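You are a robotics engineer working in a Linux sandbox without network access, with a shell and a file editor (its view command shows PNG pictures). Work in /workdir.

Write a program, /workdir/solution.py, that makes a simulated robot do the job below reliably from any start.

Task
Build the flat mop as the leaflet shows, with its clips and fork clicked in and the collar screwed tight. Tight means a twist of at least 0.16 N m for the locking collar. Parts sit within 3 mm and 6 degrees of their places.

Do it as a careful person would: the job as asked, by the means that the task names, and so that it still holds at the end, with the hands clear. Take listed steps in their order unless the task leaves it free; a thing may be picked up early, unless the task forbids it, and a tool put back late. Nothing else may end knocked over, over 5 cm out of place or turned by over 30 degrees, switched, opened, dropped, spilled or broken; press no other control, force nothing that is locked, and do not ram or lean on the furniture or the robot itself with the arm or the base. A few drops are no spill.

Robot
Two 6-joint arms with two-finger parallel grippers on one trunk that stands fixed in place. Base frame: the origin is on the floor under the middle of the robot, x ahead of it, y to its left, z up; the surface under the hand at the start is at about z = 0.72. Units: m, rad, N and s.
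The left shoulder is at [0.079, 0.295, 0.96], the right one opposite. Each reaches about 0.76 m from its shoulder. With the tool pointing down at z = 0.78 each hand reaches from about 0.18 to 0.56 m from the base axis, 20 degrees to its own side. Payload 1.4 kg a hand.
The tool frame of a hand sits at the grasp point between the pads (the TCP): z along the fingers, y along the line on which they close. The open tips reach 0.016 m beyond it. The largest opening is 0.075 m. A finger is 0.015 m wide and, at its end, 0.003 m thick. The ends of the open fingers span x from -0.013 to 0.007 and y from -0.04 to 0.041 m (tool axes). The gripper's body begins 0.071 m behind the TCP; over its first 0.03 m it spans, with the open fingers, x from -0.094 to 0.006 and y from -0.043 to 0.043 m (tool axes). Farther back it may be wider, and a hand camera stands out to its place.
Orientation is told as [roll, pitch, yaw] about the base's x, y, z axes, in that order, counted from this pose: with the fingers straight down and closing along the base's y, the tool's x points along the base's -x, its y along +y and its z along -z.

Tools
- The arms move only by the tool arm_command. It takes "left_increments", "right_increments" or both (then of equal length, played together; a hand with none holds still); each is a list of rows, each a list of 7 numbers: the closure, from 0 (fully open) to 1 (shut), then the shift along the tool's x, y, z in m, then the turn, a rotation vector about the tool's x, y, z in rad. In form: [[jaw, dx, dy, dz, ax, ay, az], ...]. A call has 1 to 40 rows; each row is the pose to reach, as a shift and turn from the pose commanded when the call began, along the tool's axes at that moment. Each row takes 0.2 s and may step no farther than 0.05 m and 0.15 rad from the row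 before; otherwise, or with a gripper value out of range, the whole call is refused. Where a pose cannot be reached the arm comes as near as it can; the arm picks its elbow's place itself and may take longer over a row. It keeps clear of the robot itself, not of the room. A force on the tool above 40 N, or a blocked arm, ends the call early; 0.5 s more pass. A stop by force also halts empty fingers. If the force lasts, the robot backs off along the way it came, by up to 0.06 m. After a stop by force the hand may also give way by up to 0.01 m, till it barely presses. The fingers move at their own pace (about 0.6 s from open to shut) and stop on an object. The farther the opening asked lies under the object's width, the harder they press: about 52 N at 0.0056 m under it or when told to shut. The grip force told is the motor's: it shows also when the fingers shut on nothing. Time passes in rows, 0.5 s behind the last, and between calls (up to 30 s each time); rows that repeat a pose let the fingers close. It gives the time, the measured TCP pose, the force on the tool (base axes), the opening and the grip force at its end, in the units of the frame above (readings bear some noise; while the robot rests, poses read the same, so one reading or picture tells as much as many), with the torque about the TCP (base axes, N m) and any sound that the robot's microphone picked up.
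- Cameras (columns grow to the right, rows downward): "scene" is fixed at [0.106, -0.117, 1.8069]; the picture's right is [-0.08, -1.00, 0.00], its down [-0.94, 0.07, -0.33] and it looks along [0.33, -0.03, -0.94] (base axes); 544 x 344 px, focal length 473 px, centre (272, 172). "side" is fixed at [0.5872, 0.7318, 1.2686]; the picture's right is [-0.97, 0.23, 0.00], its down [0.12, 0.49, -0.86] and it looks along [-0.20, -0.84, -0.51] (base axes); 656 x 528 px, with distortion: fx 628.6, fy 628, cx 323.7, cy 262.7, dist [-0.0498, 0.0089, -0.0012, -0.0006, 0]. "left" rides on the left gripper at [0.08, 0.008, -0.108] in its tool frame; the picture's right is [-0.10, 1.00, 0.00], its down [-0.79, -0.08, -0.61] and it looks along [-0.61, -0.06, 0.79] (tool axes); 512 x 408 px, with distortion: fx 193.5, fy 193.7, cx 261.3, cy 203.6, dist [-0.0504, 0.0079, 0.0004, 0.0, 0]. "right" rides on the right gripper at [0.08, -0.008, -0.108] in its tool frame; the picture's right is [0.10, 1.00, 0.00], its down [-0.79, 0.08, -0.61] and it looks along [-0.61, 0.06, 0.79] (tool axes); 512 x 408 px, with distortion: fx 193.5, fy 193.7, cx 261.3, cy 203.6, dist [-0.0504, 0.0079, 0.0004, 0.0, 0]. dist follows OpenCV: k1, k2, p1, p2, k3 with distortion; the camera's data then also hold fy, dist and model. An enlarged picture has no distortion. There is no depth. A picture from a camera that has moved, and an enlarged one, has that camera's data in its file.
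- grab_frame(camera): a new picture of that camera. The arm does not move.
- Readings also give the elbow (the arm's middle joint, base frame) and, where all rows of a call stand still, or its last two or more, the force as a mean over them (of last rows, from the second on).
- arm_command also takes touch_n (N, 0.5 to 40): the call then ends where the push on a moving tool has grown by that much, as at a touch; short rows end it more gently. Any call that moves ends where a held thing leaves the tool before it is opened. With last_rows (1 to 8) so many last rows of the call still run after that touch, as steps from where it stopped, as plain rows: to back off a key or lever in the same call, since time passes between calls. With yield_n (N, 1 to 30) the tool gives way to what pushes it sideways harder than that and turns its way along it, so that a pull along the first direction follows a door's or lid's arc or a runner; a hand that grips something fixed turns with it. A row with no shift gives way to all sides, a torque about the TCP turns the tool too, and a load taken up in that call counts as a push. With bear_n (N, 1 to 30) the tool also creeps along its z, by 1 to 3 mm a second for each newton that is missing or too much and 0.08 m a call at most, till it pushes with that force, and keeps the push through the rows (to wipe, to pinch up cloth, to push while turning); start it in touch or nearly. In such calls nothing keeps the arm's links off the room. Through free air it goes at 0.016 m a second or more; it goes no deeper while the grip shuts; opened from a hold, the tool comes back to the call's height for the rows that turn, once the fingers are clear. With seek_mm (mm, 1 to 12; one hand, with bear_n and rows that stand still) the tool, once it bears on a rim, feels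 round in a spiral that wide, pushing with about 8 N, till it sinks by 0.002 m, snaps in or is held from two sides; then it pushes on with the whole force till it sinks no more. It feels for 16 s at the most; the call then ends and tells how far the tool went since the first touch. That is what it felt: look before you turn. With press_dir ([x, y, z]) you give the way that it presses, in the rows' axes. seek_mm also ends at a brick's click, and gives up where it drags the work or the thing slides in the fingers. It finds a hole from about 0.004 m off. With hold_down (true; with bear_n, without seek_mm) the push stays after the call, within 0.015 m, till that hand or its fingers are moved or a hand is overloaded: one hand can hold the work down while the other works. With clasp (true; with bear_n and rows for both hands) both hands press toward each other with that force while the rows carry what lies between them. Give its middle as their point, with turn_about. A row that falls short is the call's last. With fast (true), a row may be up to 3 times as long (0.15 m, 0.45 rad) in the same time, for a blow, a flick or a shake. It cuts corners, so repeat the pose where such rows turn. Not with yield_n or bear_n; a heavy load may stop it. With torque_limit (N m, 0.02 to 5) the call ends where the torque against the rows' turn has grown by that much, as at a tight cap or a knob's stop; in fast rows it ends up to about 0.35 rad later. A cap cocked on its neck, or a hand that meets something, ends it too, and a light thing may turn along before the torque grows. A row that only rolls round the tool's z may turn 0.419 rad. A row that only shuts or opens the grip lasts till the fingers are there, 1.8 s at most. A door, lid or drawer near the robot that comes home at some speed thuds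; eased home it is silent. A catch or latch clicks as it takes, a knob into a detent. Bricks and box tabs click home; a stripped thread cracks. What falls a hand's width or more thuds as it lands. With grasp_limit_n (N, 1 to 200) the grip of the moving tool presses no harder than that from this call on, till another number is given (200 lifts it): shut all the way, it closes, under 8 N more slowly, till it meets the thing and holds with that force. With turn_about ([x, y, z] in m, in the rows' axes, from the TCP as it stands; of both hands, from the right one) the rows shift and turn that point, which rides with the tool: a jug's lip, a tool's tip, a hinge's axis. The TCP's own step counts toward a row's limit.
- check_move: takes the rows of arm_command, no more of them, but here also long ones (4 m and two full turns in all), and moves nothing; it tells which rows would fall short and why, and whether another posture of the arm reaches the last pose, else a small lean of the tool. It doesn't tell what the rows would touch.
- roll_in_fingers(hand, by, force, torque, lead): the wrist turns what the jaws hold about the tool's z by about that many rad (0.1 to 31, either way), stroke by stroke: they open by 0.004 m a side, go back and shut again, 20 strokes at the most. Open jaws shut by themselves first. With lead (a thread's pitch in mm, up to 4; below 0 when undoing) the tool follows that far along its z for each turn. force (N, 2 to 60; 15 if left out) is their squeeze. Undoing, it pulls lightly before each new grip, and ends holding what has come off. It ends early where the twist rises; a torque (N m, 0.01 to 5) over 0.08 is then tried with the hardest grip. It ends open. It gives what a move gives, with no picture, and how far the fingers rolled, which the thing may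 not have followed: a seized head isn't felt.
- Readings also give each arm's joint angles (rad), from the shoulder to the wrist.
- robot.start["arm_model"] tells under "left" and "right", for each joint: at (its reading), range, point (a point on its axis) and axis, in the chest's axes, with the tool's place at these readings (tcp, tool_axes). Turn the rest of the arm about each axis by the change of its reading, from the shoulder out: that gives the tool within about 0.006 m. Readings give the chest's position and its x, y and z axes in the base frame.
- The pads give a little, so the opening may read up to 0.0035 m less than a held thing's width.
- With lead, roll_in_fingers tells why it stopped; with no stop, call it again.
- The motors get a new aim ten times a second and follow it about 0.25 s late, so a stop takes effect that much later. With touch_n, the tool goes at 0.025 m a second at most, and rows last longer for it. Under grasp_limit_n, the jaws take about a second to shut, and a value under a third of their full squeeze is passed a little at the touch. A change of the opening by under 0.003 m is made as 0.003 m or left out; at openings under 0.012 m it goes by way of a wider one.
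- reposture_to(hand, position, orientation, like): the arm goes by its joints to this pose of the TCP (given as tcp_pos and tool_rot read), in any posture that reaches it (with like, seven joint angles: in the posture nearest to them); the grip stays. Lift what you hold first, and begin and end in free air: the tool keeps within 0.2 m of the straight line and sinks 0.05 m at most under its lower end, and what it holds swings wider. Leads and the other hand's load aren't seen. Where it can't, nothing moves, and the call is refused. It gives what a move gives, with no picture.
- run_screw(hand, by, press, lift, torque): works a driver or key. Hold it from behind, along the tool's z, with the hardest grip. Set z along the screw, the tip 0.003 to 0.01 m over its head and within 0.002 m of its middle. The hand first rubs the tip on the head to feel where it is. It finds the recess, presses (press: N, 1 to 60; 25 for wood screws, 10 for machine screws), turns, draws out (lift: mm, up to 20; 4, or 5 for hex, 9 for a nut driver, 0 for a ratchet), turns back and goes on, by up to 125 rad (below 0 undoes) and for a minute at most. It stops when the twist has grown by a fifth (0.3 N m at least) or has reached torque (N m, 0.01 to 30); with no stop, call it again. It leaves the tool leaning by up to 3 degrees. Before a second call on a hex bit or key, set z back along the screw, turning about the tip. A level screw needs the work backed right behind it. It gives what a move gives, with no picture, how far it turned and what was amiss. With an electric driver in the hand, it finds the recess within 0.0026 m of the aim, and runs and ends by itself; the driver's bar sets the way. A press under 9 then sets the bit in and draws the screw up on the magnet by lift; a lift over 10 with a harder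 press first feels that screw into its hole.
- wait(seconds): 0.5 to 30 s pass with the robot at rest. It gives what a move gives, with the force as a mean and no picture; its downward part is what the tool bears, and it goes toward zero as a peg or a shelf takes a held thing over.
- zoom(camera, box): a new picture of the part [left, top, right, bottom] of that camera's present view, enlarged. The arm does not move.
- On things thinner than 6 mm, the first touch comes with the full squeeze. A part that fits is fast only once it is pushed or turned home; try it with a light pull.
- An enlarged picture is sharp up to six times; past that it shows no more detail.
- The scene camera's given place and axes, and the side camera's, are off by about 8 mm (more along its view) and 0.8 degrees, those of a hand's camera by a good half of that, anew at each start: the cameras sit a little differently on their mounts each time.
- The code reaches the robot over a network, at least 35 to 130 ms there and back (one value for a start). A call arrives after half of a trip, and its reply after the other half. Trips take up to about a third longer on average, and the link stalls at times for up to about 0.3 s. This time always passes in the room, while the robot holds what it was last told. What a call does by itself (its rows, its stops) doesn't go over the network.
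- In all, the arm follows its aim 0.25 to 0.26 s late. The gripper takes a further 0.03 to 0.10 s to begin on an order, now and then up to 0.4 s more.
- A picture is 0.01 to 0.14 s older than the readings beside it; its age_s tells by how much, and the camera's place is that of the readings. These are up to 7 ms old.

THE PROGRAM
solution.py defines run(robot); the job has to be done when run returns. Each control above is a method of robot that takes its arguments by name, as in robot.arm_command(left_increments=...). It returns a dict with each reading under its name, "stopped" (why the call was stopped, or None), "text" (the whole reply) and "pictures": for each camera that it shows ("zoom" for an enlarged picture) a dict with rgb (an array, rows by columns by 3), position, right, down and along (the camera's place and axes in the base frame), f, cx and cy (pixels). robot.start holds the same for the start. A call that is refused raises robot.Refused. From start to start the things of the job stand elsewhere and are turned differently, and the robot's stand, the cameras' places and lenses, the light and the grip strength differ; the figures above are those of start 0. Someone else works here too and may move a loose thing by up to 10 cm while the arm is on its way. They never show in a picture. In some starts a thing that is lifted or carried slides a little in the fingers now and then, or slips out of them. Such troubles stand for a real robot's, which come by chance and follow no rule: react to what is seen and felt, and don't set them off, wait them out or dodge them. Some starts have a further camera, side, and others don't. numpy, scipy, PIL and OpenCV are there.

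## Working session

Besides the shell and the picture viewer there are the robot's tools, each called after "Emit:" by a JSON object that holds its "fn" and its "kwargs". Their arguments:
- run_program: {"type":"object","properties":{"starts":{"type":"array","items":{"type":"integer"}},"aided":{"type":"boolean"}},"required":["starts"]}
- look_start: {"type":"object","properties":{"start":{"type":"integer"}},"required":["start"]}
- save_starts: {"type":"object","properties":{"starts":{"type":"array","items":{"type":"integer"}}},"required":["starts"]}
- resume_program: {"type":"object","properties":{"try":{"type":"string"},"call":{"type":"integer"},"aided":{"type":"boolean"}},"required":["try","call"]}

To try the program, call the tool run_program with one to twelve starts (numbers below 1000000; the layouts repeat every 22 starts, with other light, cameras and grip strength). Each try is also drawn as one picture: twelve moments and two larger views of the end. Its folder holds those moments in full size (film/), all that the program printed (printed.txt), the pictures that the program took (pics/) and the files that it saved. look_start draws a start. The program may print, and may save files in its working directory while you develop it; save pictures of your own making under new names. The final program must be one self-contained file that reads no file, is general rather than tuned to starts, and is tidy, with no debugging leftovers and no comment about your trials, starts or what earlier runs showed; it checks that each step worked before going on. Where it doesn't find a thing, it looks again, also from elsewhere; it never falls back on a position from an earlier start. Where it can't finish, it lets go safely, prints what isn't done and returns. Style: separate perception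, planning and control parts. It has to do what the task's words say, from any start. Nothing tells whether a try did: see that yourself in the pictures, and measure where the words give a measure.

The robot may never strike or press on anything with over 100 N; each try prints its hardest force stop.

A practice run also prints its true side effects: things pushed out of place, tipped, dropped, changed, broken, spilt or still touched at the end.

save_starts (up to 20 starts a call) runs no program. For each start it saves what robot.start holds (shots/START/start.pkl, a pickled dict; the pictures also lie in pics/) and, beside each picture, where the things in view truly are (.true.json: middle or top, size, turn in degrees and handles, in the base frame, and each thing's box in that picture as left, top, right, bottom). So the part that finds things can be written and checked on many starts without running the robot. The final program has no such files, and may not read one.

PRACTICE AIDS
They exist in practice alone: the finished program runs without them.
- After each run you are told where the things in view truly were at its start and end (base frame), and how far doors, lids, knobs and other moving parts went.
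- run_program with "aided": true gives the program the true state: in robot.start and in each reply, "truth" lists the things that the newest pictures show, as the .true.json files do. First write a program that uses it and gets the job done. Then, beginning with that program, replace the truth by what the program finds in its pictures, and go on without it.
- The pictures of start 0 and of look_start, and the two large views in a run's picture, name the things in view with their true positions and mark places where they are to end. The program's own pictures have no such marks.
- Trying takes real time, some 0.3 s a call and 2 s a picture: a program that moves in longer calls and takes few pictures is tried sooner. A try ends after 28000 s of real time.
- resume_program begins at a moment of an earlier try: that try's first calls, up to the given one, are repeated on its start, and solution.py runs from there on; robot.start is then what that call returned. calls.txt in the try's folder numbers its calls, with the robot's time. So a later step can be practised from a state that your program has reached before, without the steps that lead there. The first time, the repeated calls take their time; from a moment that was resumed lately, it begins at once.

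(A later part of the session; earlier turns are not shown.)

```bash
cd /workdir && cp -r src src_bak_075 && diff final_067.py solution.py | head -400
```

```text
260c260
< COLOURS = TEAL, YELLOW, RED, DARK, GREY, WOOD, METAL, CLOTH = range(8)
---
> COLOURS = TEAL, YELLOW, RED, DARK, GREY, WOOD, METAL, PLAIN = range(8)
347c347
< PIN_LENGTH, TUBE_LENGTH, COLLAR_HEIGHT, STAND_HEIGHT, STAND_FLOOR = mm(46, 212, 27, 50, 8)
---
> PIN_LENGTH, TUBE_SHOULDER, TUBE_LENGTH, COLLAR_HEIGHT, STAND_HEIGHT, STAND_FLOOR = mm(46, 190, 212, 27, 50, 8)
359c359
<     return shape + Shape([cloth], [CLOTH], shape.edges[:0], shape.skin[:0])
---
>     return shape + Shape([cloth], [PLAIN], shape.edges[:0], shape.skin[:0])
391c391
< def tube_shape():
---
> def tube_shape(knob_colour=DARK, spacing=2.5 * MM):
393c393,399
<             + body(DARK, [mm_drum((8, 190), (8, 210), (6.2, 212))], 0.3 * MM))
---
>             + body(knob_colour, [mm_drum((8, 190), (8, 210), (6.2, 212))], 0.3 * MM, spacing))
> 
> 
> def end_on_tube_shape():
>     """The tube as seen from just over its knob. Its shiny foot is left out, as it melts into the rim below it."""
>     shape = tube_shape(PLAIN, 1.5 * MM)
>     return replace(shape, edges=shape.edges[shape.edges[:, 2] > 2 * MM])
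419,420c425,426
<     paper, picture = sheet(CLOTH, (-108, 312), (0, 310), 0), sheet(TEAL, (-86, 86), (14, 80), 1)
<     return picture + Shape([prop], [CLOTH], paper.edges, paper.skin[::12])
---
>     paper, picture = sheet(PLAIN, (-108, 312), (0, 310), 0), sheet(TEAL, (-86, 86), (14, 80), 1)
>     return picture + Shape([prop], [PLAIN], paper.edges, paper.skin[::12])
636c642
<                 METAL: plain * ramp(blue - red, -0.2, -0.05), CLOTH: plain}
---
>                 METAL: plain * ramp(blue - red, -0.2, -0.05), PLAIN: plain}
1130a1137,1142
> def blind_way(tool):
>     """The level way in which a hand's camera looks at the fingertips; nought if it looks down on them."""
>     sight = tool[:3, :3] @ unit(PADS - CAMERA)
>     return unit(sight * (1, 1, 0)) if abs(sight[2]) < 0.6 else 0 * Z
> 
> 
1313c1325,1326
<     shape, last = load.kind.shape.moved(held), tool @ load.pose @ inv(held)
---
>     end_on = load.kind is TUBE and np.hypot(*apply(inv(load.pose), CAMERA)[:2]) < 0.055
>     shape, last = (end_on_tube_shape() if end_on else load.kind.shape).moved(held), tool @ load.pose @ inv(held)
1320c1333,1334
<     for swings, needed in (((0,), 0), (range(-42, 43, 6), 0), (range(-108, 109, 6), SURE)):
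---
>     near = range(-12, 13, 3) if end_on else [0]
>     for swings, needed in ((near, 0), (range(-42, 43, 6), 0), (range(-108, 109, 6), SURE)):
1374,1375c1388,1394
< def sight_knob(view, place):
<     """Where the end of the tube's knob is, near a place under the collar; or None."""
---
> def sight_shoulder(view, tube, collar):
>     """Where the middle of the tube's shoulder is, as seen from the side past the collar."""
>     return apply(sight_tube(view, tube, Thing(COLLAR, collar).solids), TUBE_SHOULDER * Z)
> 
> 
> def sight_knob(view, tube, collar):
>     """Where the end of the tube's knob is, as seen from above through the collar."""
1376a1396
>     place = np.r_[apply(collar, COLLAR_LIP * Z)[:2], apply(tube, TUBE_LENGTH * Z)[2]]
1380c1400,1402
<     return fit.pose[:3, 3] if fit.support > 0.7 else None
---
>     if fit.support <= 0.7:
>         raise Trouble("the knob is not seen through the collar")
>     return fit.pose[:3, 3]
2256c2278
< PIN_HOPS = [[hop] for hop in mm((0, 0), (1.7, 0), (-1.7, 0), (0, 1.2), (0, -1.2), (3.2, 0), (-3.2, 0), (0, 0))]
---
> SINGLE_HOPS = [[hop] for hop in mm((0, 0), (1.7, 0), (-1.7, 0), (0, 1.2), (0, -1.2), (3.2, 0), (-3.2, 0), (0, 0))]
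2340,2342c2362,2376
<     def centre_collar(self, seat, tolerance):
<         """Moves the collar aside till the tube's knob, seen through it, is in its middle."""
<         arm, height = self.arms[self.load.hand], apply(seat @ inv(COLLAR_SEAT) @ TUBE_SEAT, TUBE_LENGTH * Z)[2]
---
>     def probe_tube(self, step, seat):
>         """Tries the tube in the socket and looks where its foot has got to, as the rim may swing it aside."""
>         if self.probe(step, seat) is None:
>             return None
>         self.check_load()
>         foot = (inv(seat) @ self.arms[self.load.hand].tool @ self.load.pose)[:3, 3]
>         return seat if np.hypot(*foot[:2]) < 8 * MM and foot[2] < step.depth - 3 * MM else None
> 
>     def centre_collar(self, seat, tolerance, guess):
>         """Moves the collar aside till the tube is seen in its middle.
> 
>         A camera that looks from the side can't tell how far off they are; that way, the tool goes to a guessed place.
>         """
>         arm, tube = self.arms[self.load.hand], seat @ inv(COLLAR_SEAT) @ TUBE_SEAT
>         blind = blind_way(arm.tool)
2345,2347c2379,2384
<             lip = apply(arm.tool @ self.load.pose, COLLAR_LIP * Z)
<             knob = sight_knob(view, np.r_[lip[:2], height])
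<             if knob is None or np.linalg.norm((knob - lip)[:2]) < tolerance:
---
>             collar, miss = arm.tool @ self.load.pose, 0 * Z
>             with suppress(Trouble):
>                 seen = (sight_shoulder if blind.any() else sight_knob)(view, tube, collar)
>                 miss = (seen - apply(collar, COLLAR_LIP * Z)) * (1, 1, 0)
>             miss += blind * (blind @ (guess - apply(arm.tool, PADS) - miss))
>             if np.linalg.norm(miss) < tolerance:
2349c2386
<             arm.slide(shift((knob - lip) * (1, 1, 0)) @ arm.tool)
---
>             arm.slide(shift(miss) @ arm.tool)
2352a2390,2391
>         arm = self.arms[self.load.hand]
>         start = apply(arm.tool, PADS)
2356,2357c2395,2396
<             self.centre_collar(seat, 1.2 * MM)
<         for _ in range(4):
---
>             self.centre_collar(seat, 1.2 * MM, start)
>         for hop in mm(0, 2.5, -2.5, 4.5, -4.5):
2359c2398
<             self.centre_collar(seat, 0.6 * MM)
---
>             self.centre_collar(seat, 0.6 * MM, start + hop * blind_way(arm.tool))
2362c2401
<             self.arms[self.load.hand].relax()
---
>             arm.relax()
2414,2415c2453,2454
<         probe = {PIN: self.probe_pin, COLLAR: self.probe_collar}.get(step.kind, self.probe)
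<         for hops in {PIN: PIN_HOPS, COLLAR: COLLAR_HOPS}.get(step.kind, HOPS):
---
>         probe = {PIN: self.probe_pin, TUBE: self.probe_tube, COLLAR: self.probe_collar}.get(step.kind, self.probe)
>         for hops in {PIN: SINGLE_HOPS, TUBE: SINGLE_HOPS, COLLAR: COLLAR_HOPS}.get(step.kind, HOPS):
```

Emit:
{"fn": "run_program", "kwargs": {"starts": [64,102,103,104,105,106,107,108,109,110]}}

```text
start 64: the program ran to its end; ended at 1490 s after 898 calls; force stops 0; side effects: none; picture: runs/075_start64/film.png
truly, at the start (base frame, m): mop plate middle [0.387, -0.145, 0.729], turned -89.0 degrees; handle socket middle [0.491, -0.117, 0.759], turned -68.0 degrees; pivot pin middle [0.546, 0.022, 0.728], turned 151.0 degrees; handle tube middle [0.448, -0.359, 0.834], turned -98.0 degrees; cloth clip middle [0.503, 0.107, 0.73], turned -140.0 degrees; cloth clip middle [0.429, 0.057, 0.73], turned -156.0 degrees; cloth clip middle [0.584, -0.232, 0.73], turned -83.0 degrees; cloth clip middle [0.607, -0.126, 0.73], turned -57.0 degrees; swivel fork middle [0.26, -0.018, 0.736], turned -130.0 degrees; locking collar middle [0.545, -0.333, 0.733], turned -104.0 degrees; handle stand middle [0.448, -0.359, 0.745], turned -98.0 degrees; brown card box right lid wing middle [0.432, 0.321, 0.721], turned to 0.0 degrees (shut 90.0, open 0.0); brown card box lid flap middle [0.533, 0.225, 0.721], turned to 0.0 degrees (shut 90.0, open 0.0); brown card box lid middle [0.533, 0.324, 0.721], turned to 0.0 degrees (shut 90.0, open 0.0); brown card box right back ear middle [0.422, 0.428, 0.721], turned to 0.0 degrees (shut 90.0, open 0.0)
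truly, at the end (base frame, m): mop plate middle [0.384, -0.152, 0.729], turned -89.0 degrees; handle socket middle [0.384, -0.152, 0.783], turned 87.0 degrees; pivot pin middle [0.384, -0.141, 0.762], turned 89.0 degrees; handle tube middle [0.385, -0.152, 0.888], turned -49.0 degrees; cloth clip middle [0.406, -0.057, 0.739], turned -8.0 degrees; cloth clip middle [0.408, -0.247, 0.739], turned 124.0 degrees; cloth clip middle [0.36, -0.058, 0.739], turned 93.0 degrees; cloth clip middle [0.362, -0.248, 0.739], turned 106.0 degrees; swivel fork middle [0.384, -0.152, 0.751], turned 89.0 degrees; locking collar middle [0.384, -0.152, 0.817], turned -95.0 degrees; handle stand middle [0.448, -0.359, 0.745], turned -98.0 degrees; brown card box right back ear middle [0.422, 0.428, 0.721], turned to 0.0 degrees (shut 90.0, open 0.0); brown card box right lid wing middle [0.432, 0.321, 0.721], turned to 0.0 degrees (shut 90.0, open 0.0); brown card box right side middle [0.422, 0.537, 0.721], turned to 0.0 degrees (shut 90.0, open 0.0); brown card box lid middle [0.533, 0.324, 0.721], turned to 0.0 degrees (shut 90.0, open 0.0); brown card box back wall middle [0.533, 0.428, 0.721], turned to -0.0 degrees (shut 90.0, open 0.0)
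truly, parts that move: brown card box right lid wing turns from 90 (shut) to 0 (open) degrees: 0 at the start, 0 to 0 on the way, 0 at the end; brown card box lid flap turns from 90 (shut) to 0 (open) degrees: 0 at the start, 0 to 0 on the way, 0 at the end; brown card box lid turns from 90 (shut) to 0 (open) degrees: 0 at the start, 0 to 0 on the way, 0 at the end; brown card box right back ear turns from 90 (shut) to 0 (open) degrees: 0 at the start, 0 to 0 on the way, 0 at the end; brown card box right side turns from 90 (shut) to 0 (open) degrees: 0 at the start, 0 to 0 on the way, 0 at the end; brown card box back wall turns from 90 (shut) to 0 (open) degrees: -0 at the start, -0 to -0 on the way, -0 at the end; brown card box left lid wing turns from 90 (shut) to 0 (open) degrees: 0 at the start, 0 to 0 on the way, 0 at the end
The clip has clicked in.
The clip has clicked in.
The clip has clicked in.
The clip has clicked in.
The fork has clicked in.
The socket is on.
The pin is on.
The tube is on.
The collar is on.
The collar has taken a twist of 0.25 N m.
Done.

start 102: the program ran to its end; ended at 1357 s after 861 calls; force stops 0; side effects: none; picture: runs/075_start102/film.png
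truly, at the start (base frame, m): mop plate middle [0.361, -0.063, 0.729], turned 101.0 degrees; handle socket middle [0.529, -0.49, 0.759], turned -115.0 degrees; pivot pin middle [0.513, -0.134, 0.728], turned -142.0 degrees; handle tube middle [0.581, -0.301, 0.834], turned -69.0 degrees; cloth clip middle [0.527, -0.202, 0.73], turned -1.0 degrees; cloth clip middle [0.624, -0.187, 0.73], turned 148.0 degrees; cloth clip middle [0.322, 0.168, 0.73], turned -55.0 degrees; cloth clip middle [0.701, -0.078, 0.73], turned 152.0 degrees; swivel fork middle [0.628, 0.168, 0.736], turned -105.0 degrees; locking collar middle [0.314, -0.265, 0.733], turned -151.0 degrees; brown card box lid flap middle [0.533, 0.275, 0.721], turned to 0.0 degrees (shut 90.0, open 0.0); brown card box right lid wing middle [0.432, 0.371, 0.721], turned to 0.0 degrees (shut 90.0, open 0.0); handle stand middle [0.581, -0.301, 0.745], turned -69.0 degrees; brown card box lid middle [0.533, 0.374, 0.721], turned to 0.0 degrees (shut 90.0, open 0.0); brown card box right back ear middle [0.422, 0.478, 0.721], turned to 0.0 degrees (shut 90.0, open 0.0)
truly, at the end (base frame, m): mop plate middle [0.359, -0.063, 0.729], turned 101.0 degrees; handle socket middle [0.359, -0.063, 0.783], turned -82.0 degrees; pivot pin middle [0.361, -0.074, 0.762], turned -79.0 degrees; handle tube middle [0.359, -0.063, 0.888], turned 180.0 degrees; cloth clip middle [0.319, 0.026, 0.739], turned 5.0 degrees; cloth clip middle [0.354, -0.161, 0.739], turned -149.0 degrees; cloth clip middle [0.399, -0.153, 0.738], turned -59.0 degrees; cloth clip middle [0.364, 0.034, 0.739], turned -107.0 degrees; swivel fork middle [0.359, -0.063, 0.751], turned 101.0 degrees; locking collar middle [0.359, -0.063, 0.817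], turned -126.0 degrees; brown card box right lid wing middle [0.432, 0.371, 0.721], turned to 0.0 degrees (shut 90.0, open 0.0); brown card box right back ear middle [0.422, 0.478, 0.721], turned to 0.0 degrees (shut 90.0, open 0.0); brown card box right side middle [0.422, 0.587, 0.721], turned to 0.0 degrees (shut 90.0, open 0.0); brown card box lid middle [0.533, 0.374, 0.721], turned to 0.0 degrees (shut 90.0, open 0.0); brown card box lid flap middle [0.533, 0.275, 0.721], turned to 0.0 degrees (shut 90.0, open 0.0); brown card box back wall middle [0.533, 0.478, 0.721], turned to -0.0 degrees (shut 90.0, open 0.0)
truly, parts that move: brown card box lid flap turns from 90 (shut) to 0 (open) degrees: 0 at the start, 0 to 0 on the way, 0 at the end; brown card box right lid wing turns from 90 (shut) to 0 (open) degrees: 0 at the start, 0 to 0 on the way, 0 at the end; brown card box lid turns from 90 (shut) to 0 (open) degrees: 0 at the start, 0 to 0 on the way, 0 at the end; brown card box right back ear turns from 90 (shut) to 0 (open) degrees: 0 at the start, 0 to 0 on the way, 0 at the end; brown card box right side turns from 90 (shut) to 0 (open) degrees: 0 at the start, 0 to 0 on the way, 0 at the end; brown card box back wall turns from 90 (shut) to 0 (open) degrees: -0 at the start, -0 to -0 on the way, -0 at the end; brown card box left lid wing turns from 90 (shut) to 0 (open) degrees: 0 at the start, 0 to 0 on the way, 0 at the end; brown card box left back ear turns from 90 (shut) to 0 (open) degrees: 0 at the start, 0 to 0 on the way, 0 at the end
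The clip has clicked in.
The clip has clicked in.
The clip has clicked in.
The clip has clicked in.
The fork has clicked in.
The socket is on.
The pin is on.
The tube is on.
The collar is on.
The collar has taken a twist of 0.23 N m.
Done.

start 103: the program ran to its end; ended at 1432 s after 873 calls; force stops 0; side effects: none; picture: runs/075_start103/film.png
truly, at the start (base frame, m): mop plate middle [0.336, -0.196, 0.729], turned 100.0 degrees; handle socket middle [0.271, -0.532, 0.759], turned 78.0 degrees; pivot pin middle [0.371, -0.461, 0.728], turned 5.0 degrees; handle tube middle [0.477, -0.374, 0.834], turned -86.0 degrees; cloth clip middle [0.535, -0.153, 0.73], turned -170.0 degrees; cloth clip middle [0.571, -0.287, 0.73], turned 52.0 degrees; cloth clip middle [0.496, -0.262, 0.73], turned -126.0 degrees; cloth clip middle [0.582, 0.065, 0.73], turned 173.0 degrees; swivel fork middle [0.459, -0.04, 0.736], turned -127.0 degrees; locking collar middle [0.401, -0.594, 0.733], turned -150.0 degrees; handle stand middle [0.477, -0.374, 0.745], turned -86.0 degrees; brown card box lid flap middle [0.533, 0.175, 0.721], turned to 0.0 degrees (shut 90.0, open 0.0); brown card box right lid wing middle [0.432, 0.271, 0.721], turned to 0.0 degrees (shut 90.0, open 0.0)
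truly, at the end (base frame, m): mop plate middle [0.333, -0.199, 0.729], turned 100.0 degrees; handle socket middle [0.333, -0.199, 0.783], turned 97.0 degrees; pivot pin middle [0.335, -0.209, 0.762], turned -80.0 degrees; handle tube middle [0.334, -0.198, 0.888], turned 150.0 degrees; cloth clip middle [0.327, -0.296, 0.739], turned 136.0 degrees; cloth clip middle [0.34, -0.101, 0.739], turned -91.0 degrees; cloth clip middle [0.294, -0.109, 0.739], turned 58.0 degrees; cloth clip middle [0.372, -0.288, 0.739], turned 171.0 degrees; swivel fork middle [0.333, -0.199, 0.751], turned 100.0 degrees; locking collar middle [0.333, -0.199, 0.817], turned -75.0 degrees; brown card box right back ear middle [0.422, 0.378, 0.721], turned to 0.0 degrees (shut 90.0, open 0.0); handle stand middle [0.477, -0.374, 0.745], turned -86.0 degrees; brown card box right lid wing middle [0.432, 0.271, 0.721], turned to 0.0 degrees (shut 90.0, open 0.0); brown card box right side middle [0.422, 0.487, 0.721], turned to 0.0 degrees (shut 90.0, open 0.0); brown card box back wall middle [0.533, 0.378, 0.721], turned to -0.0 degrees (shut 90.0, open 0.0); brown card box lid middle [0.533, 0.274, 0.721], turned to 0.0 degrees (shut 90.0, open 0.0)
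truly, parts that move: brown card box lid flap turns from 90 (shut) to 0 (open) degrees: 0 at the start, 0 to 0 on the way, 0 at the end; brown card box right lid wing turns from 90 (shut) to 0 (open) degrees: 0 at the start, 0 to 0 on the way, 0 at the end; brown card box right back ear turns from 90 (shut) to 0 (open) degrees: 0 at the start, 0 to 0 on the way, 0 at the end; brown card box right side turns from 90 (shut) to 0 (open) degrees: 0 at the start, 0 to 0 on the way, 0 at the end; brown card box back wall turns from 90 (shut) to 0 (open) degrees: -0 at the start, -0 to -0 on the way, -0 at the end; brown card box lid turns from 90 (shut) to 0 (open) degrees: 0 at the start, 0 to 0 on the way, 0 at the end; brown card box right front ear turns from 90 (shut) to 0 (open) degrees: -0 at the start, -0 to -0 on the way, -0 at the end; brown card box left lid wing turns from 90 (shut) to 0 (open) degrees: 0 at the start, 0 to 0 on the way, 0 at the end
The clip has clicked in.
The clip has clicked in.
The clip has clicked in.
The clip has clicked in.
The fork has clicked in.
The socket is on.
The pin is on.
The tube is on.
The collar is on.
The collar has taken a twist of 0.23 N m.
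Done.

start 104: the program ran to its end; ended at 1473 s after 929 calls; force stops 0; side effects: none; picture: runs/075_start104/film.png
truly, at the start (base frame, m): mop plate middle [0.458, -0.11, 0.729], turned -90.0 degrees; handle socket middle [0.449, -0.364, 0.759], turned 6.0 degrees; pivot pin middle [0.582, 0.001, 0.728], turned -64.0 degrees; handle tube middle [0.536, -0.329, 0.834], turned -80.0 degrees; cloth clip middle [0.365, 0.102, 0.73], turned 53.0 degrees; cloth clip middle [0.417, 0.19, 0.73], turned 40.0 degrees; cloth clip middle [0.505, 0.125, 0.73], turned -10.0 degrees; cloth clip middle [0.634, -0.078, 0.73], turned -130.0 degrees; swivel fork middle [0.354, -0.129, 0.736], turned -28.0 degrees; locking collar middle [0.679, -0.343, 0.733], turned -31.0 degrees; handle stand middle [0.536, -0.329, 0.745], turned -80.0 degrees; brown card box lid flap middle [0.533, 0.275, 0.721], turned to 0.0 degrees (shut 90.0, open 0.0); brown card box right lid wing middle [0.432, 0.371, 0.721], turned to 0.0 degrees (shut 90.0, open 0.0); brown card box lid middle [0.533, 0.374, 0.721], turned to 0.0 degrees (shut 90.0, open 0.0); brown card box right back ear middle [0.422, 0.478, 0.721], turned to 0.0 degrees (shut 90.0, open 0.0)
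truly, at the end (base frame, m): mop plate middle [0.453, -0.112, 0.729], turned -91.0 degrees; handle socket middle [0.453, -0.112, 0.783], turned 86.0 degrees; pivot pin middle [0.453, -0.1, 0.762], turned 89.0 degrees; handle tube middle [0.453, -0.112, 0.888], turned 109.0 degrees; cloth clip middle [0.432, -0.016, 0.739], turned 114.0 degrees; cloth clip middle [0.428, -0.206, 0.739], turned 62.0 degrees; cloth clip middle [0.474, -0.207, 0.739], turned -47.0 degrees; cloth clip middle [0.478, -0.017, 0.739], turned -60.0 degrees; swivel fork middle [0.453, -0.112, 0.751], turned 89.0 degrees; locking collar middle [0.453, -0.112, 0.817], turned -42.0 degrees; brown card box right lid wing middle [0.432, 0.371, 0.721], turned to 0.0 degrees (shut 90.0, open 0.0); brown card box right back ear middle [0.422, 0.478, 0.721], turned to 0.0 degrees (shut 90.0, open 0.0); handle stand middle [0.534, -0.329, 0.745], turned -80.0 degrees; brown card box right side middle [0.422, 0.587, 0.721], turned to 0.0 degrees (shut 90.0, open 0.0); brown card box lid middle [0.533, 0.374, 0.721], turned to 0.0 degrees (shut 90.0, open 0.0); brown card box lid flap middle [0.533, 0.275, 0.721], turned to 0.0 degrees (shut 90.0, open 0.0)
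truly, parts that move: brown card box lid flap turns from 90 (shut) to 0 (open) degrees: 0 at the start, 0 to 0 on the way, 0 at the end; brown card box right lid wing turns from 90 (shut) to 0 (open) degrees: 0 at the start, 0 to 0 on the way, 0 at the end; brown card box lid turns from 90 (shut) to 0 (open) degrees: 0 at the start, 0 to 0 on the way, 0 at the end; brown card box right back ear turns from 90 (shut) to 0 (open) degrees: 0 at the start, 0 to 0 on the way, 0 at the end; brown card box right side turns from 90 (shut) to 0 (open) degrees: 0 at the start, 0 to 0 on the way, 0 at the end; brown card box left lid wing turns from 90 (shut) to 0 (open) degrees: 0 at the start, 0 to 0 on the way, 0 at the end; brown card box back wall turns from 90 (shut) to 0 (open) degrees: -0 at the start, -0 to -0 on the way, -0 at the end
The clip has clicked in.
The clip has clicked in.
The clip has clicked in.
The clip has clicked in.
The fork has clicked in.
The socket is on.
The pin is on.
The tube is on.
The collar is on.
The collar has taken a twist of 0.23 N m.
Done.

start 105: the program ran to its end; ended at 1433 s after 889 calls; force stops 0; side effects: none; picture: runs/075_start105/film.png
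truly, at the start (base frame, m): mop plate middle [0.355, -0.061, 0.729], turned -108.0 degrees; handle socket middle [0.562, -0.376, 0.759], turned 77.0 degrees; pivot pin middle [0.651, 0.089, 0.728], turned -133.0 degrees; handle tube middle [0.604, -0.179, 0.834], turned -54.0 degrees; cloth clip middle [0.515, 0.02, 0.73], turned 121.0 degrees; cloth clip middle [0.376, 0.167, 0.73], turned 158.0 degrees; cloth clip middle [0.655, 0.177, 0.73], turned 112.0 degrees; cloth clip middle [0.514, 0.22, 0.73], turned 83.0 degrees; swivel fork middle [0.446, 0.163, 0.736], turned -55.0 degrees; locking collar middle [0.333, -0.279, 0.733], turned -98.0 degrees; brown card box lid flap middle [0.533, 0.375, 0.721], turned to 0.0 degrees (shut 90.0, open 0.0); handle stand middle [0.604, -0.179, 0.745], turned -54.0 degrees; brown card box right lid wing middle [0.432, 0.471, 0.721], turned to 0.0 degrees (shut 90.0, open 0.0)
truly, at the end (base frame, m): mop plate middle [0.347, -0.068, 0.729], turned -109.0 degrees; handle socket middle [0.347, -0.068, 0.783], turned 68.0 degrees; pivot pin middle [0.351, -0.057, 0.762], turned 71.0 degrees; handle tube middle [0.347, -0.067, 0.888], turned 13.0 degrees; cloth clip middle [0.356, 0.03, 0.739], turned 62.0 degrees; cloth clip middle [0.338, -0.165, 0.739], turned 129.0 degrees; cloth clip middle [0.295, -0.15, 0.739], turned 14.0 degrees; cloth clip middle [0.399, 0.015, 0.739], turned -112.0 degrees; swivel fork middle [0.347, -0.068, 0.751], turned 71.0 degrees; locking collar middle [0.347, -0.068, 0.817], turned -26.0 degrees; brown card box right lid wing middle [0.432, 0.471, 0.721], turned to 0.0 degrees (shut 90.0, open 0.0); brown card box right back ear middle [0.422, 0.578, 0.721], turned to 0.0 degrees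 (shut 90.0, open 0.0); brown card box lid flap middle [0.533, 0.375, 0.721], turned to 0.0 degrees (shut 90.0, open 0.0); brown card box lid middle [0.533, 0.474, 0.721], turned to 0.0 degrees (shut 90.0, open 0.0)
truly, parts that move: brown card box lid flap turns from 90 (shut) to 0 (open) degrees: 0 at the start, 0 to 0 on the way, 0 at the end; brown card box right lid wing turns from 90 (shut) to 0 (open) degrees: 0 at the start, 0 to 0 on the way, 0 at the end; brown card box right back ear turns from 90 (shut) to 0 (open) degrees: 0 at the start, 0 to 0 on the way, 0 at the end; brown card box lid turns from 90 (shut) to 0 (open) degrees: 0 at the start, 0 to 0 on the way, 0 at the end; brown card box left lid wing turns from 90 (shut) to 0 (open) degrees: 0 at the start, 0 to 0 on the way, 0 at the end; brown card box left back ear turns from 90 (shut) to 0 (open) degrees: 0 at the start, 0 to 0 on the way, 0 at the end; brown card box back wall turns from 90 (shut) to 0 (open) degrees: -0 at the start, -0 to -0 on the way, -0 at the end
The clip has clicked in.
The clip has clicked in.
The clip has clicked in.
The clip has clicked in.
The fork has clicked in.
The socket is on.
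The pin is on.
The tube is on.
The collar is on.
The collar has taken a twist of 0.25 N m.
Done.

start 106: the program ran to its end; ended at 1625 s after 976 calls; force stops 0; side effects: none; picture: runs/075_start106/film.png
truly, at the start (base frame, m): mop plate middle [0.385, -0.1, 0.729], turned -82.0 degrees; handle socket middle [0.444, 0.133, 0.759], turned 97.0 degrees; pivot pin middle [0.337, 0.261, 0.728], turned -135.0 degrees; handle tube middle [0.523, -0.194, 0.834], turned -111.0 degrees; cloth clip middle [0.641, 0.208, 0.73], turned 152.0 degrees; cloth clip middle [0.56, 0.081, 0.73], turned -29.0 degrees; cloth clip middle [0.536, 0.243, 0.73], turned -160.0 degrees; cloth clip middle [0.37, 0.42, 0.73], turned -66.0 degrees; swivel fork middle [0.341, 0.116, 0.736], turned 115.0 degrees; locking collar middle [0.626, -0.009, 0.733], turned 86.0 degrees; handle stand middle [0.523, -0.194, 0.745], turned -111.0 degrees; brown card box lid flap middle [0.533, 0.475, 0.721], turned to 0.0 degrees (shut 90.0, open 0.0)
truly, at the end (base frame, m): mop plate middle [0.386, -0.104, 0.729], turned -82.0 degrees; handle socket middle [0.387, -0.104, 0.783], turned 95.0 degrees; pivot pin middle [0.385, -0.093, 0.762], turned 97.0 degrees; handle tube middle [0.387, -0.104, 0.888], turned -92.0 degrees; cloth clip middle [0.377, -0.202, 0.739], turned -169.0 degrees; cloth clip middle [0.396, -0.007, 0.739], turned 162.0 degrees; cloth clip middle [0.35, -0.014, 0.739], turned 36.0 degrees; cloth clip middle [0.423, -0.195, 0.739], turned -91.0 degrees; swivel fork middle [0.386, -0.104, 0.751], turned 97.0 degrees; locking collar middle [0.387, -0.104, 0.817], turned 54.0 degrees; handle stand middle [0.523, -0.194, 0.745], turned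 -111.0 degrees; brown card box right lid wing middle [0.432, 0.571, 0.721], turned to 0.0 degrees (shut 90.0, open 0.0); leaflet middle [0.783, -0.228, 0.853], turned -93.0 degrees; brown card box lid flap middle [0.533, 0.475, 0.721], turned to 0.0 degrees (shut 90.0, open 0.0)
truly, parts that move: brown card box lid flap turns from 90 (shut) to 0 (open) degrees: 0 at the start, 0 to 0 on the way, 0 at the end; brown card box right lid wing turns from 90 (shut) to 0 (open) degrees: 0 at the start, 0 to 0 on the way, 0 at the end; brown card box lid turns from 90 (shut) to 0 (open) degrees: 0 at the start, 0 to 0 on the way, 0 at the end; brown card box left lid wing turns from 90 (shut) to 0 (open) degrees: 0 at the start, 0 to 0 on the way, 0 at the end; brown card box right back ear turns from 90 (shut) to 0 (open) degrees: 0 at the start, 0 to 0 on the way, 0 at the end; brown card box back wall turns from 90 (shut) to 0 (open) degrees: -0 at the start, -0 to -0 on the way, -0 at the end
The clip has clicked in.
The clip has clicked in.
Trouble: the fingers missed the clip.
The clip has clicked in.
The clip has clicked in.
The fork has clicked in.
The socket is on.
The pin is on.
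The tube is on.
The collar is on.
The collar has taken a twist of 0.30 N m.
Trouble: the right arm finds no free way.
Trouble: the right arm finds no free way.
Trouble: the right arm finds no free way.
Trouble: the right arm finds no free way.
Trouble: the right arm finds no free way.
Trouble: the right arm finds no free way.
Trouble: the right arm finds no free way.
Trouble: the right arm finds no free way.
Trouble: the right arm finds no free way.
Trouble: the right arm finds no free way.
Not done: set the pin square

start 107: the program ran to its end; ended at 1387 s after 874 calls; force stops 0; side effects: none; picture: runs/075_start107/film.png
truly, at the start (base frame, m): mop plate middle [0.382, -0.069, 0.729], turned 158.0 degrees; handle socket middle [0.653, -0.023, 0.759], turned -83.0 degrees; pivot pin middle [0.594, -0.396, 0.728], turned 161.0 degrees; handle tube middle [0.545, -0.261, 0.834], turned -61.0 degrees; cloth clip middle [0.344, 0.193, 0.73], turned 14.0 degrees; cloth clip middle [0.688, 0.231, 0.73], turned -14.0 degrees; cloth clip middle [0.588, -0.158, 0.73], turned 56.0 degrees; cloth clip middle [0.46, 0.163, 0.73], turned 111.0 degrees; swivel fork middle [0.548, 0.07, 0.736], turned 178.0 degrees; locking collar middle [0.5, -0.381, 0.733], turned -7.0 degrees; brown card box right lid wing middle [0.482, 0.421, 0.721], turned to 0.0 degrees (shut 90.0, open 0.0); brown card box right back ear middle [0.472, 0.528, 0.721], turned to 0.0 degrees (shut 90.0, open 0.0); brown card box right side middle [0.472, 0.637, 0.721], turned to 0.0 degrees (shut 90.0, open 0.0); brown card box lid middle [0.583, 0.424, 0.721], turned to 0.0 degrees (shut 90.0, open 0.0); brown card box back wall middle [0.583, 0.528, 0.721], turned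 to -0.0 degrees (shut 90.0, open 0.0); brown card box lid flap middle [0.583, 0.325, 0.721], turned to 0.0 degrees (shut 90.0, open 0.0)
truly, at the end (base frame, m): mop plate middle [0.382, -0.07, 0.729], turned 157.0 degrees; handle socket middle [0.382, -0.07, 0.783], turned -26.0 degrees; pivot pin middle [0.392, -0.074, 0.762], turned -23.0 degrees; handle tube middle [0.382, -0.069, 0.888], turned 177.0 degrees; cloth clip middle [0.285, -0.054, 0.739], turned -137.0 degrees; cloth clip middle [0.303, -0.012, 0.739], turned -17.0 degrees; cloth clip middle [0.478, -0.085, 0.739], turned 51.0 degrees; cloth clip middle [0.46, -0.128, 0.739], turned 164.0 degrees; swivel fork middle [0.382, -0.07, 0.751], turned -23.0 degrees; locking collar middle [0.382, -0.07, 0.817], turned -11.0 degrees; brown card box right lid wing middle [0.482, 0.421, 0.721], turned to 0.0 degrees (shut 90.0, open 0.0); brown card box right back ear middle [0.472, 0.528, 0.721], turned to 0.0 degrees (shut 90.0, open 0.0); handle stand middle [0.545, -0.261, 0.745], turned -61.0 degrees
truly, parts that move: brown card box right lid wing turns from 90 (shut) to 0 (open) degrees: 0 at the start, 0 to 0 on the way, 0 at the end; brown card box right back ear turns from 90 (shut) to 0 (open) degrees: 0 at the start, 0 to 0 on the way, 0 at the end; brown card box right side turns from 90 (shut) to 0 (open) degrees: 0 at the start, 0 to 0 on the way, 0 at the end; brown card box lid turns from 90 (shut) to 0 (open) degrees: 0 at the start, 0 to 0 on the way, 0 at the end; brown card box back wall turns from 90 (shut) to 0 (open) degrees: -0 at the start, -0 to -0 on the way, -0 at the end; brown card box lid flap turns from 90 (shut) to 0 (open) degrees: 0 at the start, 0 to 0 on the way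, 0 at the end; brown card box left lid wing turns from 90 (shut) to 0 (open) degrees: 0 at the start, 0 to 0 on the way, 0 at the end; brown card box left back ear turns from 90 (shut) to 0 (open) degrees: 0 at the start, 0 to 0 on the way, 0 at the end
The clip has clicked in.
The clip has clicked in.
The clip has clicked in.
The clip has clicked in.
The fork has clicked in.
The socket is on.
The pin is on.
The tube is on.
Trouble: the fingers missed the collar.
The collar is on.
The collar has taken a twist of 0.23 N m.
Done.

start 108: the program ran to its end; ended at 1626 s after 941 calls; force stops 0; side effects: none; picture: runs/075_start108/film.png
truly, at the start (base frame, m): mop plate middle [0.387, -0.145, 0.729], turned -89.0 degrees; handle socket middle [0.491, -0.117, 0.759], turned -68.0 degrees; pivot pin middle [0.546, 0.022, 0.728], turned 151.0 degrees; handle tube middle [0.448, -0.359, 0.834], turned -98.0 degrees; cloth clip middle [0.503, 0.107, 0.73], turned -140.0 degrees; cloth clip middle [0.429, 0.057, 0.73], turned -156.0 degrees; cloth clip middle [0.584, -0.232, 0.73], turned -83.0 degrees; cloth clip middle [0.607, -0.126, 0.73], turned -57.0 degrees; swivel fork middle [0.26, -0.018, 0.736], turned -130.0 degrees; locking collar middle [0.545, -0.333, 0.733], turned -104.0 degrees; brown card box right lid wing middle [0.432, 0.321, 0.721], turned to 0.0 degrees (shut 90.0, open 0.0); brown card box lid flap middle [0.533, 0.225, 0.721], turned to 0.0 degrees (shut 90.0, open 0.0); handle stand middle [0.448, -0.359, 0.745], turned -98.0 degrees; brown card box lid middle [0.533, 0.324, 0.721], turned to 0.0 degrees (shut 90.0, open 0.0); brown card box right back ear middle [0.422, 0.428, 0.721], turned to 0.0 degrees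 (shut 90.0, open 0.0); brown card box left lid wing middle [0.634, 0.321, 0.721], turned to 0.0 degrees (shut 90.0, open 0.0)
truly, at the end (base frame, m): mop plate middle [0.385, -0.153, 0.729], turned -89.0 degrees; handle socket middle [0.385, -0.153, 0.783], turned 87.0 degrees; pivot pin middle [0.385, -0.142, 0.762], turned 90.0 degrees; handle tube middle [0.385, -0.153, 0.888], turned 153.0 degrees; cloth clip middle [0.363, -0.248, 0.739], turned 175.0 degrees; cloth clip middle [0.406, -0.057, 0.739], turned 21.0 degrees; cloth clip middle [0.36, -0.058, 0.739], turned 88.0 degrees; cloth clip middle [0.409, -0.247, 0.739], turned -156.0 degrees; swivel fork middle [0.385, -0.153, 0.751], turned 90.0 degrees; locking collar middle [0.385, -0.153, 0.817], turned 67.0 degrees; handle stand middle [0.45, -0.36, 0.745], turned -98.0 degrees; brown card box right back ear middle [0.422, 0.428, 0.721], turned to 0.0 degrees (shut 90.0, open 0.0); brown card box right lid wing middle [0.432, 0.321, 0.721], turned to 0.0 degrees (shut 90.0, open 0.0); brown card box right side middle [0.422, 0.537, 0.721], turned to 0.0 degrees (shut 90.0, open 0.0); brown card box lid middle [0.533, 0.324, 0.721], turned to 0.0 degrees (shut 90.0, open 0.0); brown card box back wall middle [0.533, 0.428, 0.721], turned to -0.0 degrees (shut 90.0, open 0.0)
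truly, parts that move: brown card box right lid wing turns from 90 (shut) to 0 (open) degrees: 0 at the start, 0 to 0 on the way, 0 at the end; brown card box lid flap turns from 90 (shut) to 0 (open) degrees: 0 at the start, 0 to 0 on the way, 0 at the end; brown card box lid turns from 90 (shut) to 0 (open) degrees: 0 at the start, 0 to 0 on the way, 0 at the end; brown card box right back ear turns from 90 (shut) to 0 (open) degrees: 0 at the start, 0 to 0 on the way, 0 at the end; brown card box left lid wing turns from 90 (shut) to 0 (open) degrees: 0 at the start, 0 to 0 on the way, 0 at the end; brown card box right side turns from 90 (shut) to 0 (open) degrees: 0 at the start, 0 to 0 on the way, 0 at the end; brown card box back wall turns from 90 (shut) to 0 (open) degrees: -0 at the start, -0 to -0 on the way, -0 at the end
The clip has clicked in.
The clip has clicked in.
The clip has clicked in.
The clip has clicked in.
The fork has clicked in.
The socket is on.
The pin is on.
The tube is on.
The collar is on.
The collar has taken a twist of 0.25 N m.
Done.

start 109: the program ran to its end; ended at 1490 s after 901 calls; force stops 0; side effects: none; picture: runs/075_start109/film.png
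truly, at the start (base frame, m): mop plate middle [0.355, -0.146, 0.729], turned -2.0 degrees; handle socket middle [0.501, -0.444, 0.759], turned 24.0 degrees; pivot pin middle [0.614, -0.129, 0.728], turned -179.0 degrees; handle tube middle [0.467, -0.291, 0.834], turned -107.0 degrees; cloth clip middle [0.472, -0.015, 0.73], turned -23.0 degrees; cloth clip middle [0.544, 0.009, 0.73], turned -151.0 degrees; cloth clip middle [0.506, 0.063, 0.73], turned -21.0 degrees; cloth clip middle [0.591, -0.182, 0.73], turned -13.0 degrees; swivel fork middle [0.459, 0.188, 0.736], turned 116.0 degrees; locking collar middle [0.48, -0.378, 0.733], turned 41.0 degrees; handle stand middle [0.467, -0.291, 0.745], turned -107.0 degrees; brown card box right back ear middle [0.422, 0.478, 0.721], turned to 0.0 degrees (shut 90.0, open 0.0); brown card box right lid wing middle [0.432, 0.371, 0.721], turned to 0.0 degrees (shut 90.0, open 0.0); brown card box right side middle [0.422, 0.587, 0.721], turned to 0.0 degrees (shut 90.0, open 0.0); brown card box back wall middle [0.533, 0.478, 0.721], turned to -0.0 degrees (shut 90.0, open 0.0); brown card box lid middle [0.533, 0.374, 0.721], turned to 0.0 degrees (shut 90.0, open 0.0)
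truly, at the end (base frame, m): mop plate middle [0.355, -0.149, 0.729], turned -2.0 degrees; handle socket middle [0.355, -0.149, 0.783], turned -4.0 degrees; pivot pin middle [0.366, -0.149, 0.762], turned -2.0 degrees; handle tube middle [0.354, -0.149, 0.888], turned 123.0 degrees; cloth clip middle [0.451, -0.129, 0.739], turned -163.0 degrees; cloth clip middle [0.259, -0.168, 0.739], turned 39.0 degrees; cloth clip middle [0.261, -0.122, 0.739], turned -9.0 degrees; cloth clip middle [0.449, -0.175, 0.739], turned -50.0 degrees; swivel fork middle [0.355, -0.149, 0.751], turned -2.0 degrees; locking collar middle [0.355, -0.149, 0.817], turned 16.0 degrees; brown card box right lid wing middle [0.432, 0.371, 0.721], turned to 0.0 degrees (shut 90.0, open 0.0); handle stand middle [0.471, -0.291, 0.745], turned -107.0 degrees; brown card box right back ear middle [0.422, 0.478, 0.721], turned to 0.0 degrees (shut 90.0, open 0.0); brown card box right side middle [0.422, 0.587, 0.721], turned to 0.0 degrees (shut 90.0, open 0.0); brown card box lid middle [0.533, 0.374, 0.721], turned to 0.0 degrees (shut 90.0, open 0.0); brown card box lid flap middle [0.533, 0.275, 0.721], turned to 0.0 degrees (shut 90.0, open 0.0)
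truly, parts that move: brown card box right back ear turns from 90 (shut) to 0 (open) degrees: 0 at the start, 0 to 0 on the way, 0 at the end; brown card box right lid wing turns from 90 (shut) to 0 (open) degrees: 0 at the start, 0 to 0 on the way, 0 at the end; brown card box right side turns from 90 (shut) to 0 (open) degrees: 0 at the start, 0 to 0 on the way, 0 at the end; brown card box back wall turns from 90 (shut) to 0 (open) degrees: -0 at the start, -0 to -0 on the way, -0 at the end; brown card box lid turns from 90 (shut) to 0 (open) degrees: 0 at the start, 0 to 0 on the way, 0 at the end; brown card box lid flap turns from 90 (shut) to 0 (open) degrees: 0 at the start, 0 to 0 on the way, 0 at the end; brown card box left lid wing turns from 90 (shut) to 0 (open) degrees: 0 at the start, 0 to 0 on the way, 0 at the end
The clip has clicked in.
The clip has clicked in.
The clip has clicked in.
The clip has clicked in.
The fork has clicked in.
The socket is on.
The pin is on.
The tube is on.
The collar is on.
The collar has taken a twist of 0.23 N m.
Done.

start 110: the program ran to its end; ended at 1442 s after 892 calls; force stops 0; side effects: none; picture: runs/075_start110/film.png
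truly, at the start (base frame, m): mop plate middle [0.462, -0.093, 0.729], turned -89.0 degrees; handle socket middle [0.645, -0.103, 0.759], turned 95.0 degrees; pivot pin middle [0.448, 0.175, 0.728], turned 70.0 degrees; handle tube middle [0.508, -0.328, 0.834], turned -101.0 degrees; cloth clip middle [0.404, 0.083, 0.73], turned 164.0 degrees; cloth clip middle [0.634, -0.046, 0.73], turned 58.0 degrees; cloth clip middle [0.571, 0.071, 0.73], turned -161.0 degrees; cloth clip middle [0.392, 0.264, 0.73], turned -153.0 degrees; swivel fork middle [0.547, 0.167, 0.736], turned -36.0 degrees; locking collar middle [0.511, -0.432, 0.733], turned 143.0 degrees; handle stand middle [0.508, -0.328, 0.745], turned -101.0 degrees; brown card box lid flap middle [0.533, 0.325, 0.721], turned to 0.0 degrees (shut 90.0, open 0.0); brown card box right lid wing middle [0.432, 0.421, 0.721], turned to 0.0 degrees (shut 90.0, open 0.0); leaflet middle [0.757, -0.397, 0.853], turned -78.0 degrees; brown card box lid middle [0.533, 0.424, 0.721], turned to 0.0 degrees (shut 90.0, open 0.0)
truly, at the end (base frame, m): mop plate middle [0.454, -0.092, 0.729], turned -90.0 degrees; handle socket middle [0.454, -0.092, 0.783], turned 89.0 degrees; pivot pin middle [0.454, -0.103, 0.762], turned -89.0 degrees; handle tube middle [0.454, -0.093, 0.888], turned -68.0 degrees; cloth clip middle [0.477, 0.003, 0.739], turned 11.0 degrees; cloth clip middle [0.476, -0.187, 0.739], turned -172.0 degrees; cloth clip middle [0.431, 0.003, 0.739], turned 141.0 degrees; cloth clip middle [0.43, -0.187, 0.739], turned -56.0 degrees; swivel fork middle [0.454, -0.092, 0.751], turned 91.0 degrees; locking collar middle [0.454, -0.092, 0.817], turned -2.0 degrees; brown card box right lid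 wing middle [0.432, 0.421, 0.721], turned to 0.0 degrees (shut 90.0, open 0.0); brown card box right back ear middle [0.422, 0.528, 0.721], turned to 0.0 degrees (shut 90.0, open 0.0); handle stand middle [0.507, -0.328, 0.745], turned -101.0 degrees; brown card box lid flap middle [0.533, 0.325, 0.721], turned to 0.0 degrees (shut 90.0, open 0.0); brown card box lid middle [0.533, 0.424, 0.721], turned to 0.0 degrees (shut 90.0, open 0.0); brown card box right side middle [0.422, 0.637, 0.721], turned to 0.0 degrees (shut 90.0, open 0.0)
truly, parts that move: brown card box lid flap turns from 90 (shut) to 0 (open) degrees: 0 at the start, 0 to 0 on the way, 0 at the end; brown card box right lid wing turns from 90 (shut) to 0 (open) degrees: 0 at the start, 0 to 0 on the way, 0 at the end; brown card box lid turns from 90 (shut) to 0 (open) degrees: 0 at the start, 0 to 0 on the way, 0 at the end; brown card box right back ear turns from 90 (shut) to 0 (open) degrees: 0 at the start, 0 to 0 on the way, 0 at the end; brown card box right side turns from 90 (shut) to 0 (open) degrees: 0 at the start, 0 to 0 on the way, 0 at the end; brown card box left lid wing turns from 90 (shut) to 0 (open) degrees: 0 at the start, 0 to 0 on the way, 0 at the end; brown card box back wall turns from 90 (shut) to 0 (open) degrees: -0 at the start, -0 to -0 on the way, -0 at the end; brown card box left back ear turns from 90 (shut) to 0 (open) degrees: 0 at the start, 0 to 0 on the way, 0 at the end
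The clip has clicked in.
The clip has clicked in.
The clip has clicked in.
The clip has clicked in.
The fork has clicked in.
The socket is on.
The pin is on.
The tube is on.
The collar is on.
The collar has taken a twist of 0.24 N m.
Done.
```

View /workdir/runs/075_start106/film.png

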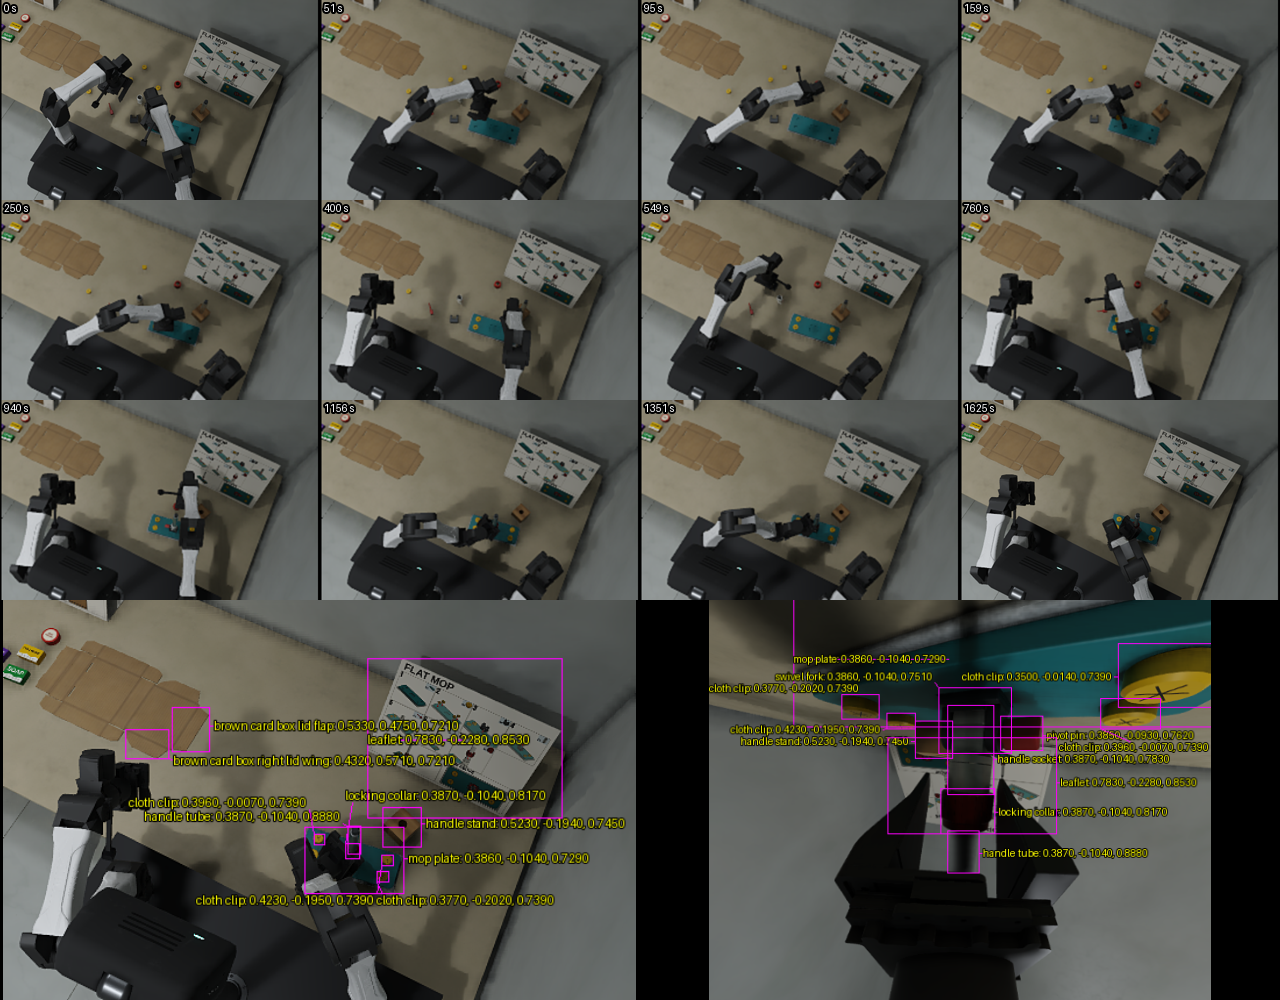

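```bash
cd /workdir && ls runs/075_start106 runs/075_start106/film && tail -30 runs/075_start106/calls.txt | cut -c1-200; grep -n "square" solution.py
```

```text
runs/075_start106:
calls.txt
film
film.png
pics
printed.txt
solution.py

runs/075_start106/film:
00_0s.png
01_51s.png
02_95s.png
03_159s.png
04_250s.png
05_400s.png
06_549s.png
07_760s.png
08_940s.png
09_1156s.png
10_1351s.png
11_1625s.png
947 1568.7 s arm_command
948 1585.3 s arm_command
949 1585.4 s zoom
950 1585.4 s zoom
951 1588.2 s arm_command
952 1588.3 s zoom
953 1591.0 s arm_command
954 1591.0 s zoom
955 1591.1 s zoom
956 1591.1 s zoom
957 1591.2 s zoom
958 1591.3 s zoom
959 1591.3 s zoom
960 1591.4 s zoom
961 1595.3 s arm_command
962 1595.3 s zoom
963 1595.6 s zoom
964 1597.0 s arm_command
965 1604.6 s arm_command
966 1606.7 s arm_command
967 1606.8 s zoom
968 1609.2 s arm_command
969 1611.3 s arm_command
970 1612.8 s arm_command
971 1615.0 s arm_command
972 1617.1 s arm_command
973 1619.0 s arm_command
974 1622.0 s arm_command
975 1623.0 s arm_command
976 1624.7 s arm_command
1170:        squares = (rays**2).sum(axis=1, keepdims=True)
1171:        uv = np.clip((lens["cx"], lens["cy"]) + lens["f"] * rays * (1 + k1 * squares + k2 * squares**2), 0, size)
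2636:        raise Trouble("the pin does not stay square in its seat")
2885:        print("Not done:", ", ".join(left + ["tighten the collar"] * (not self.tight) + ["set the pin square"]))
```

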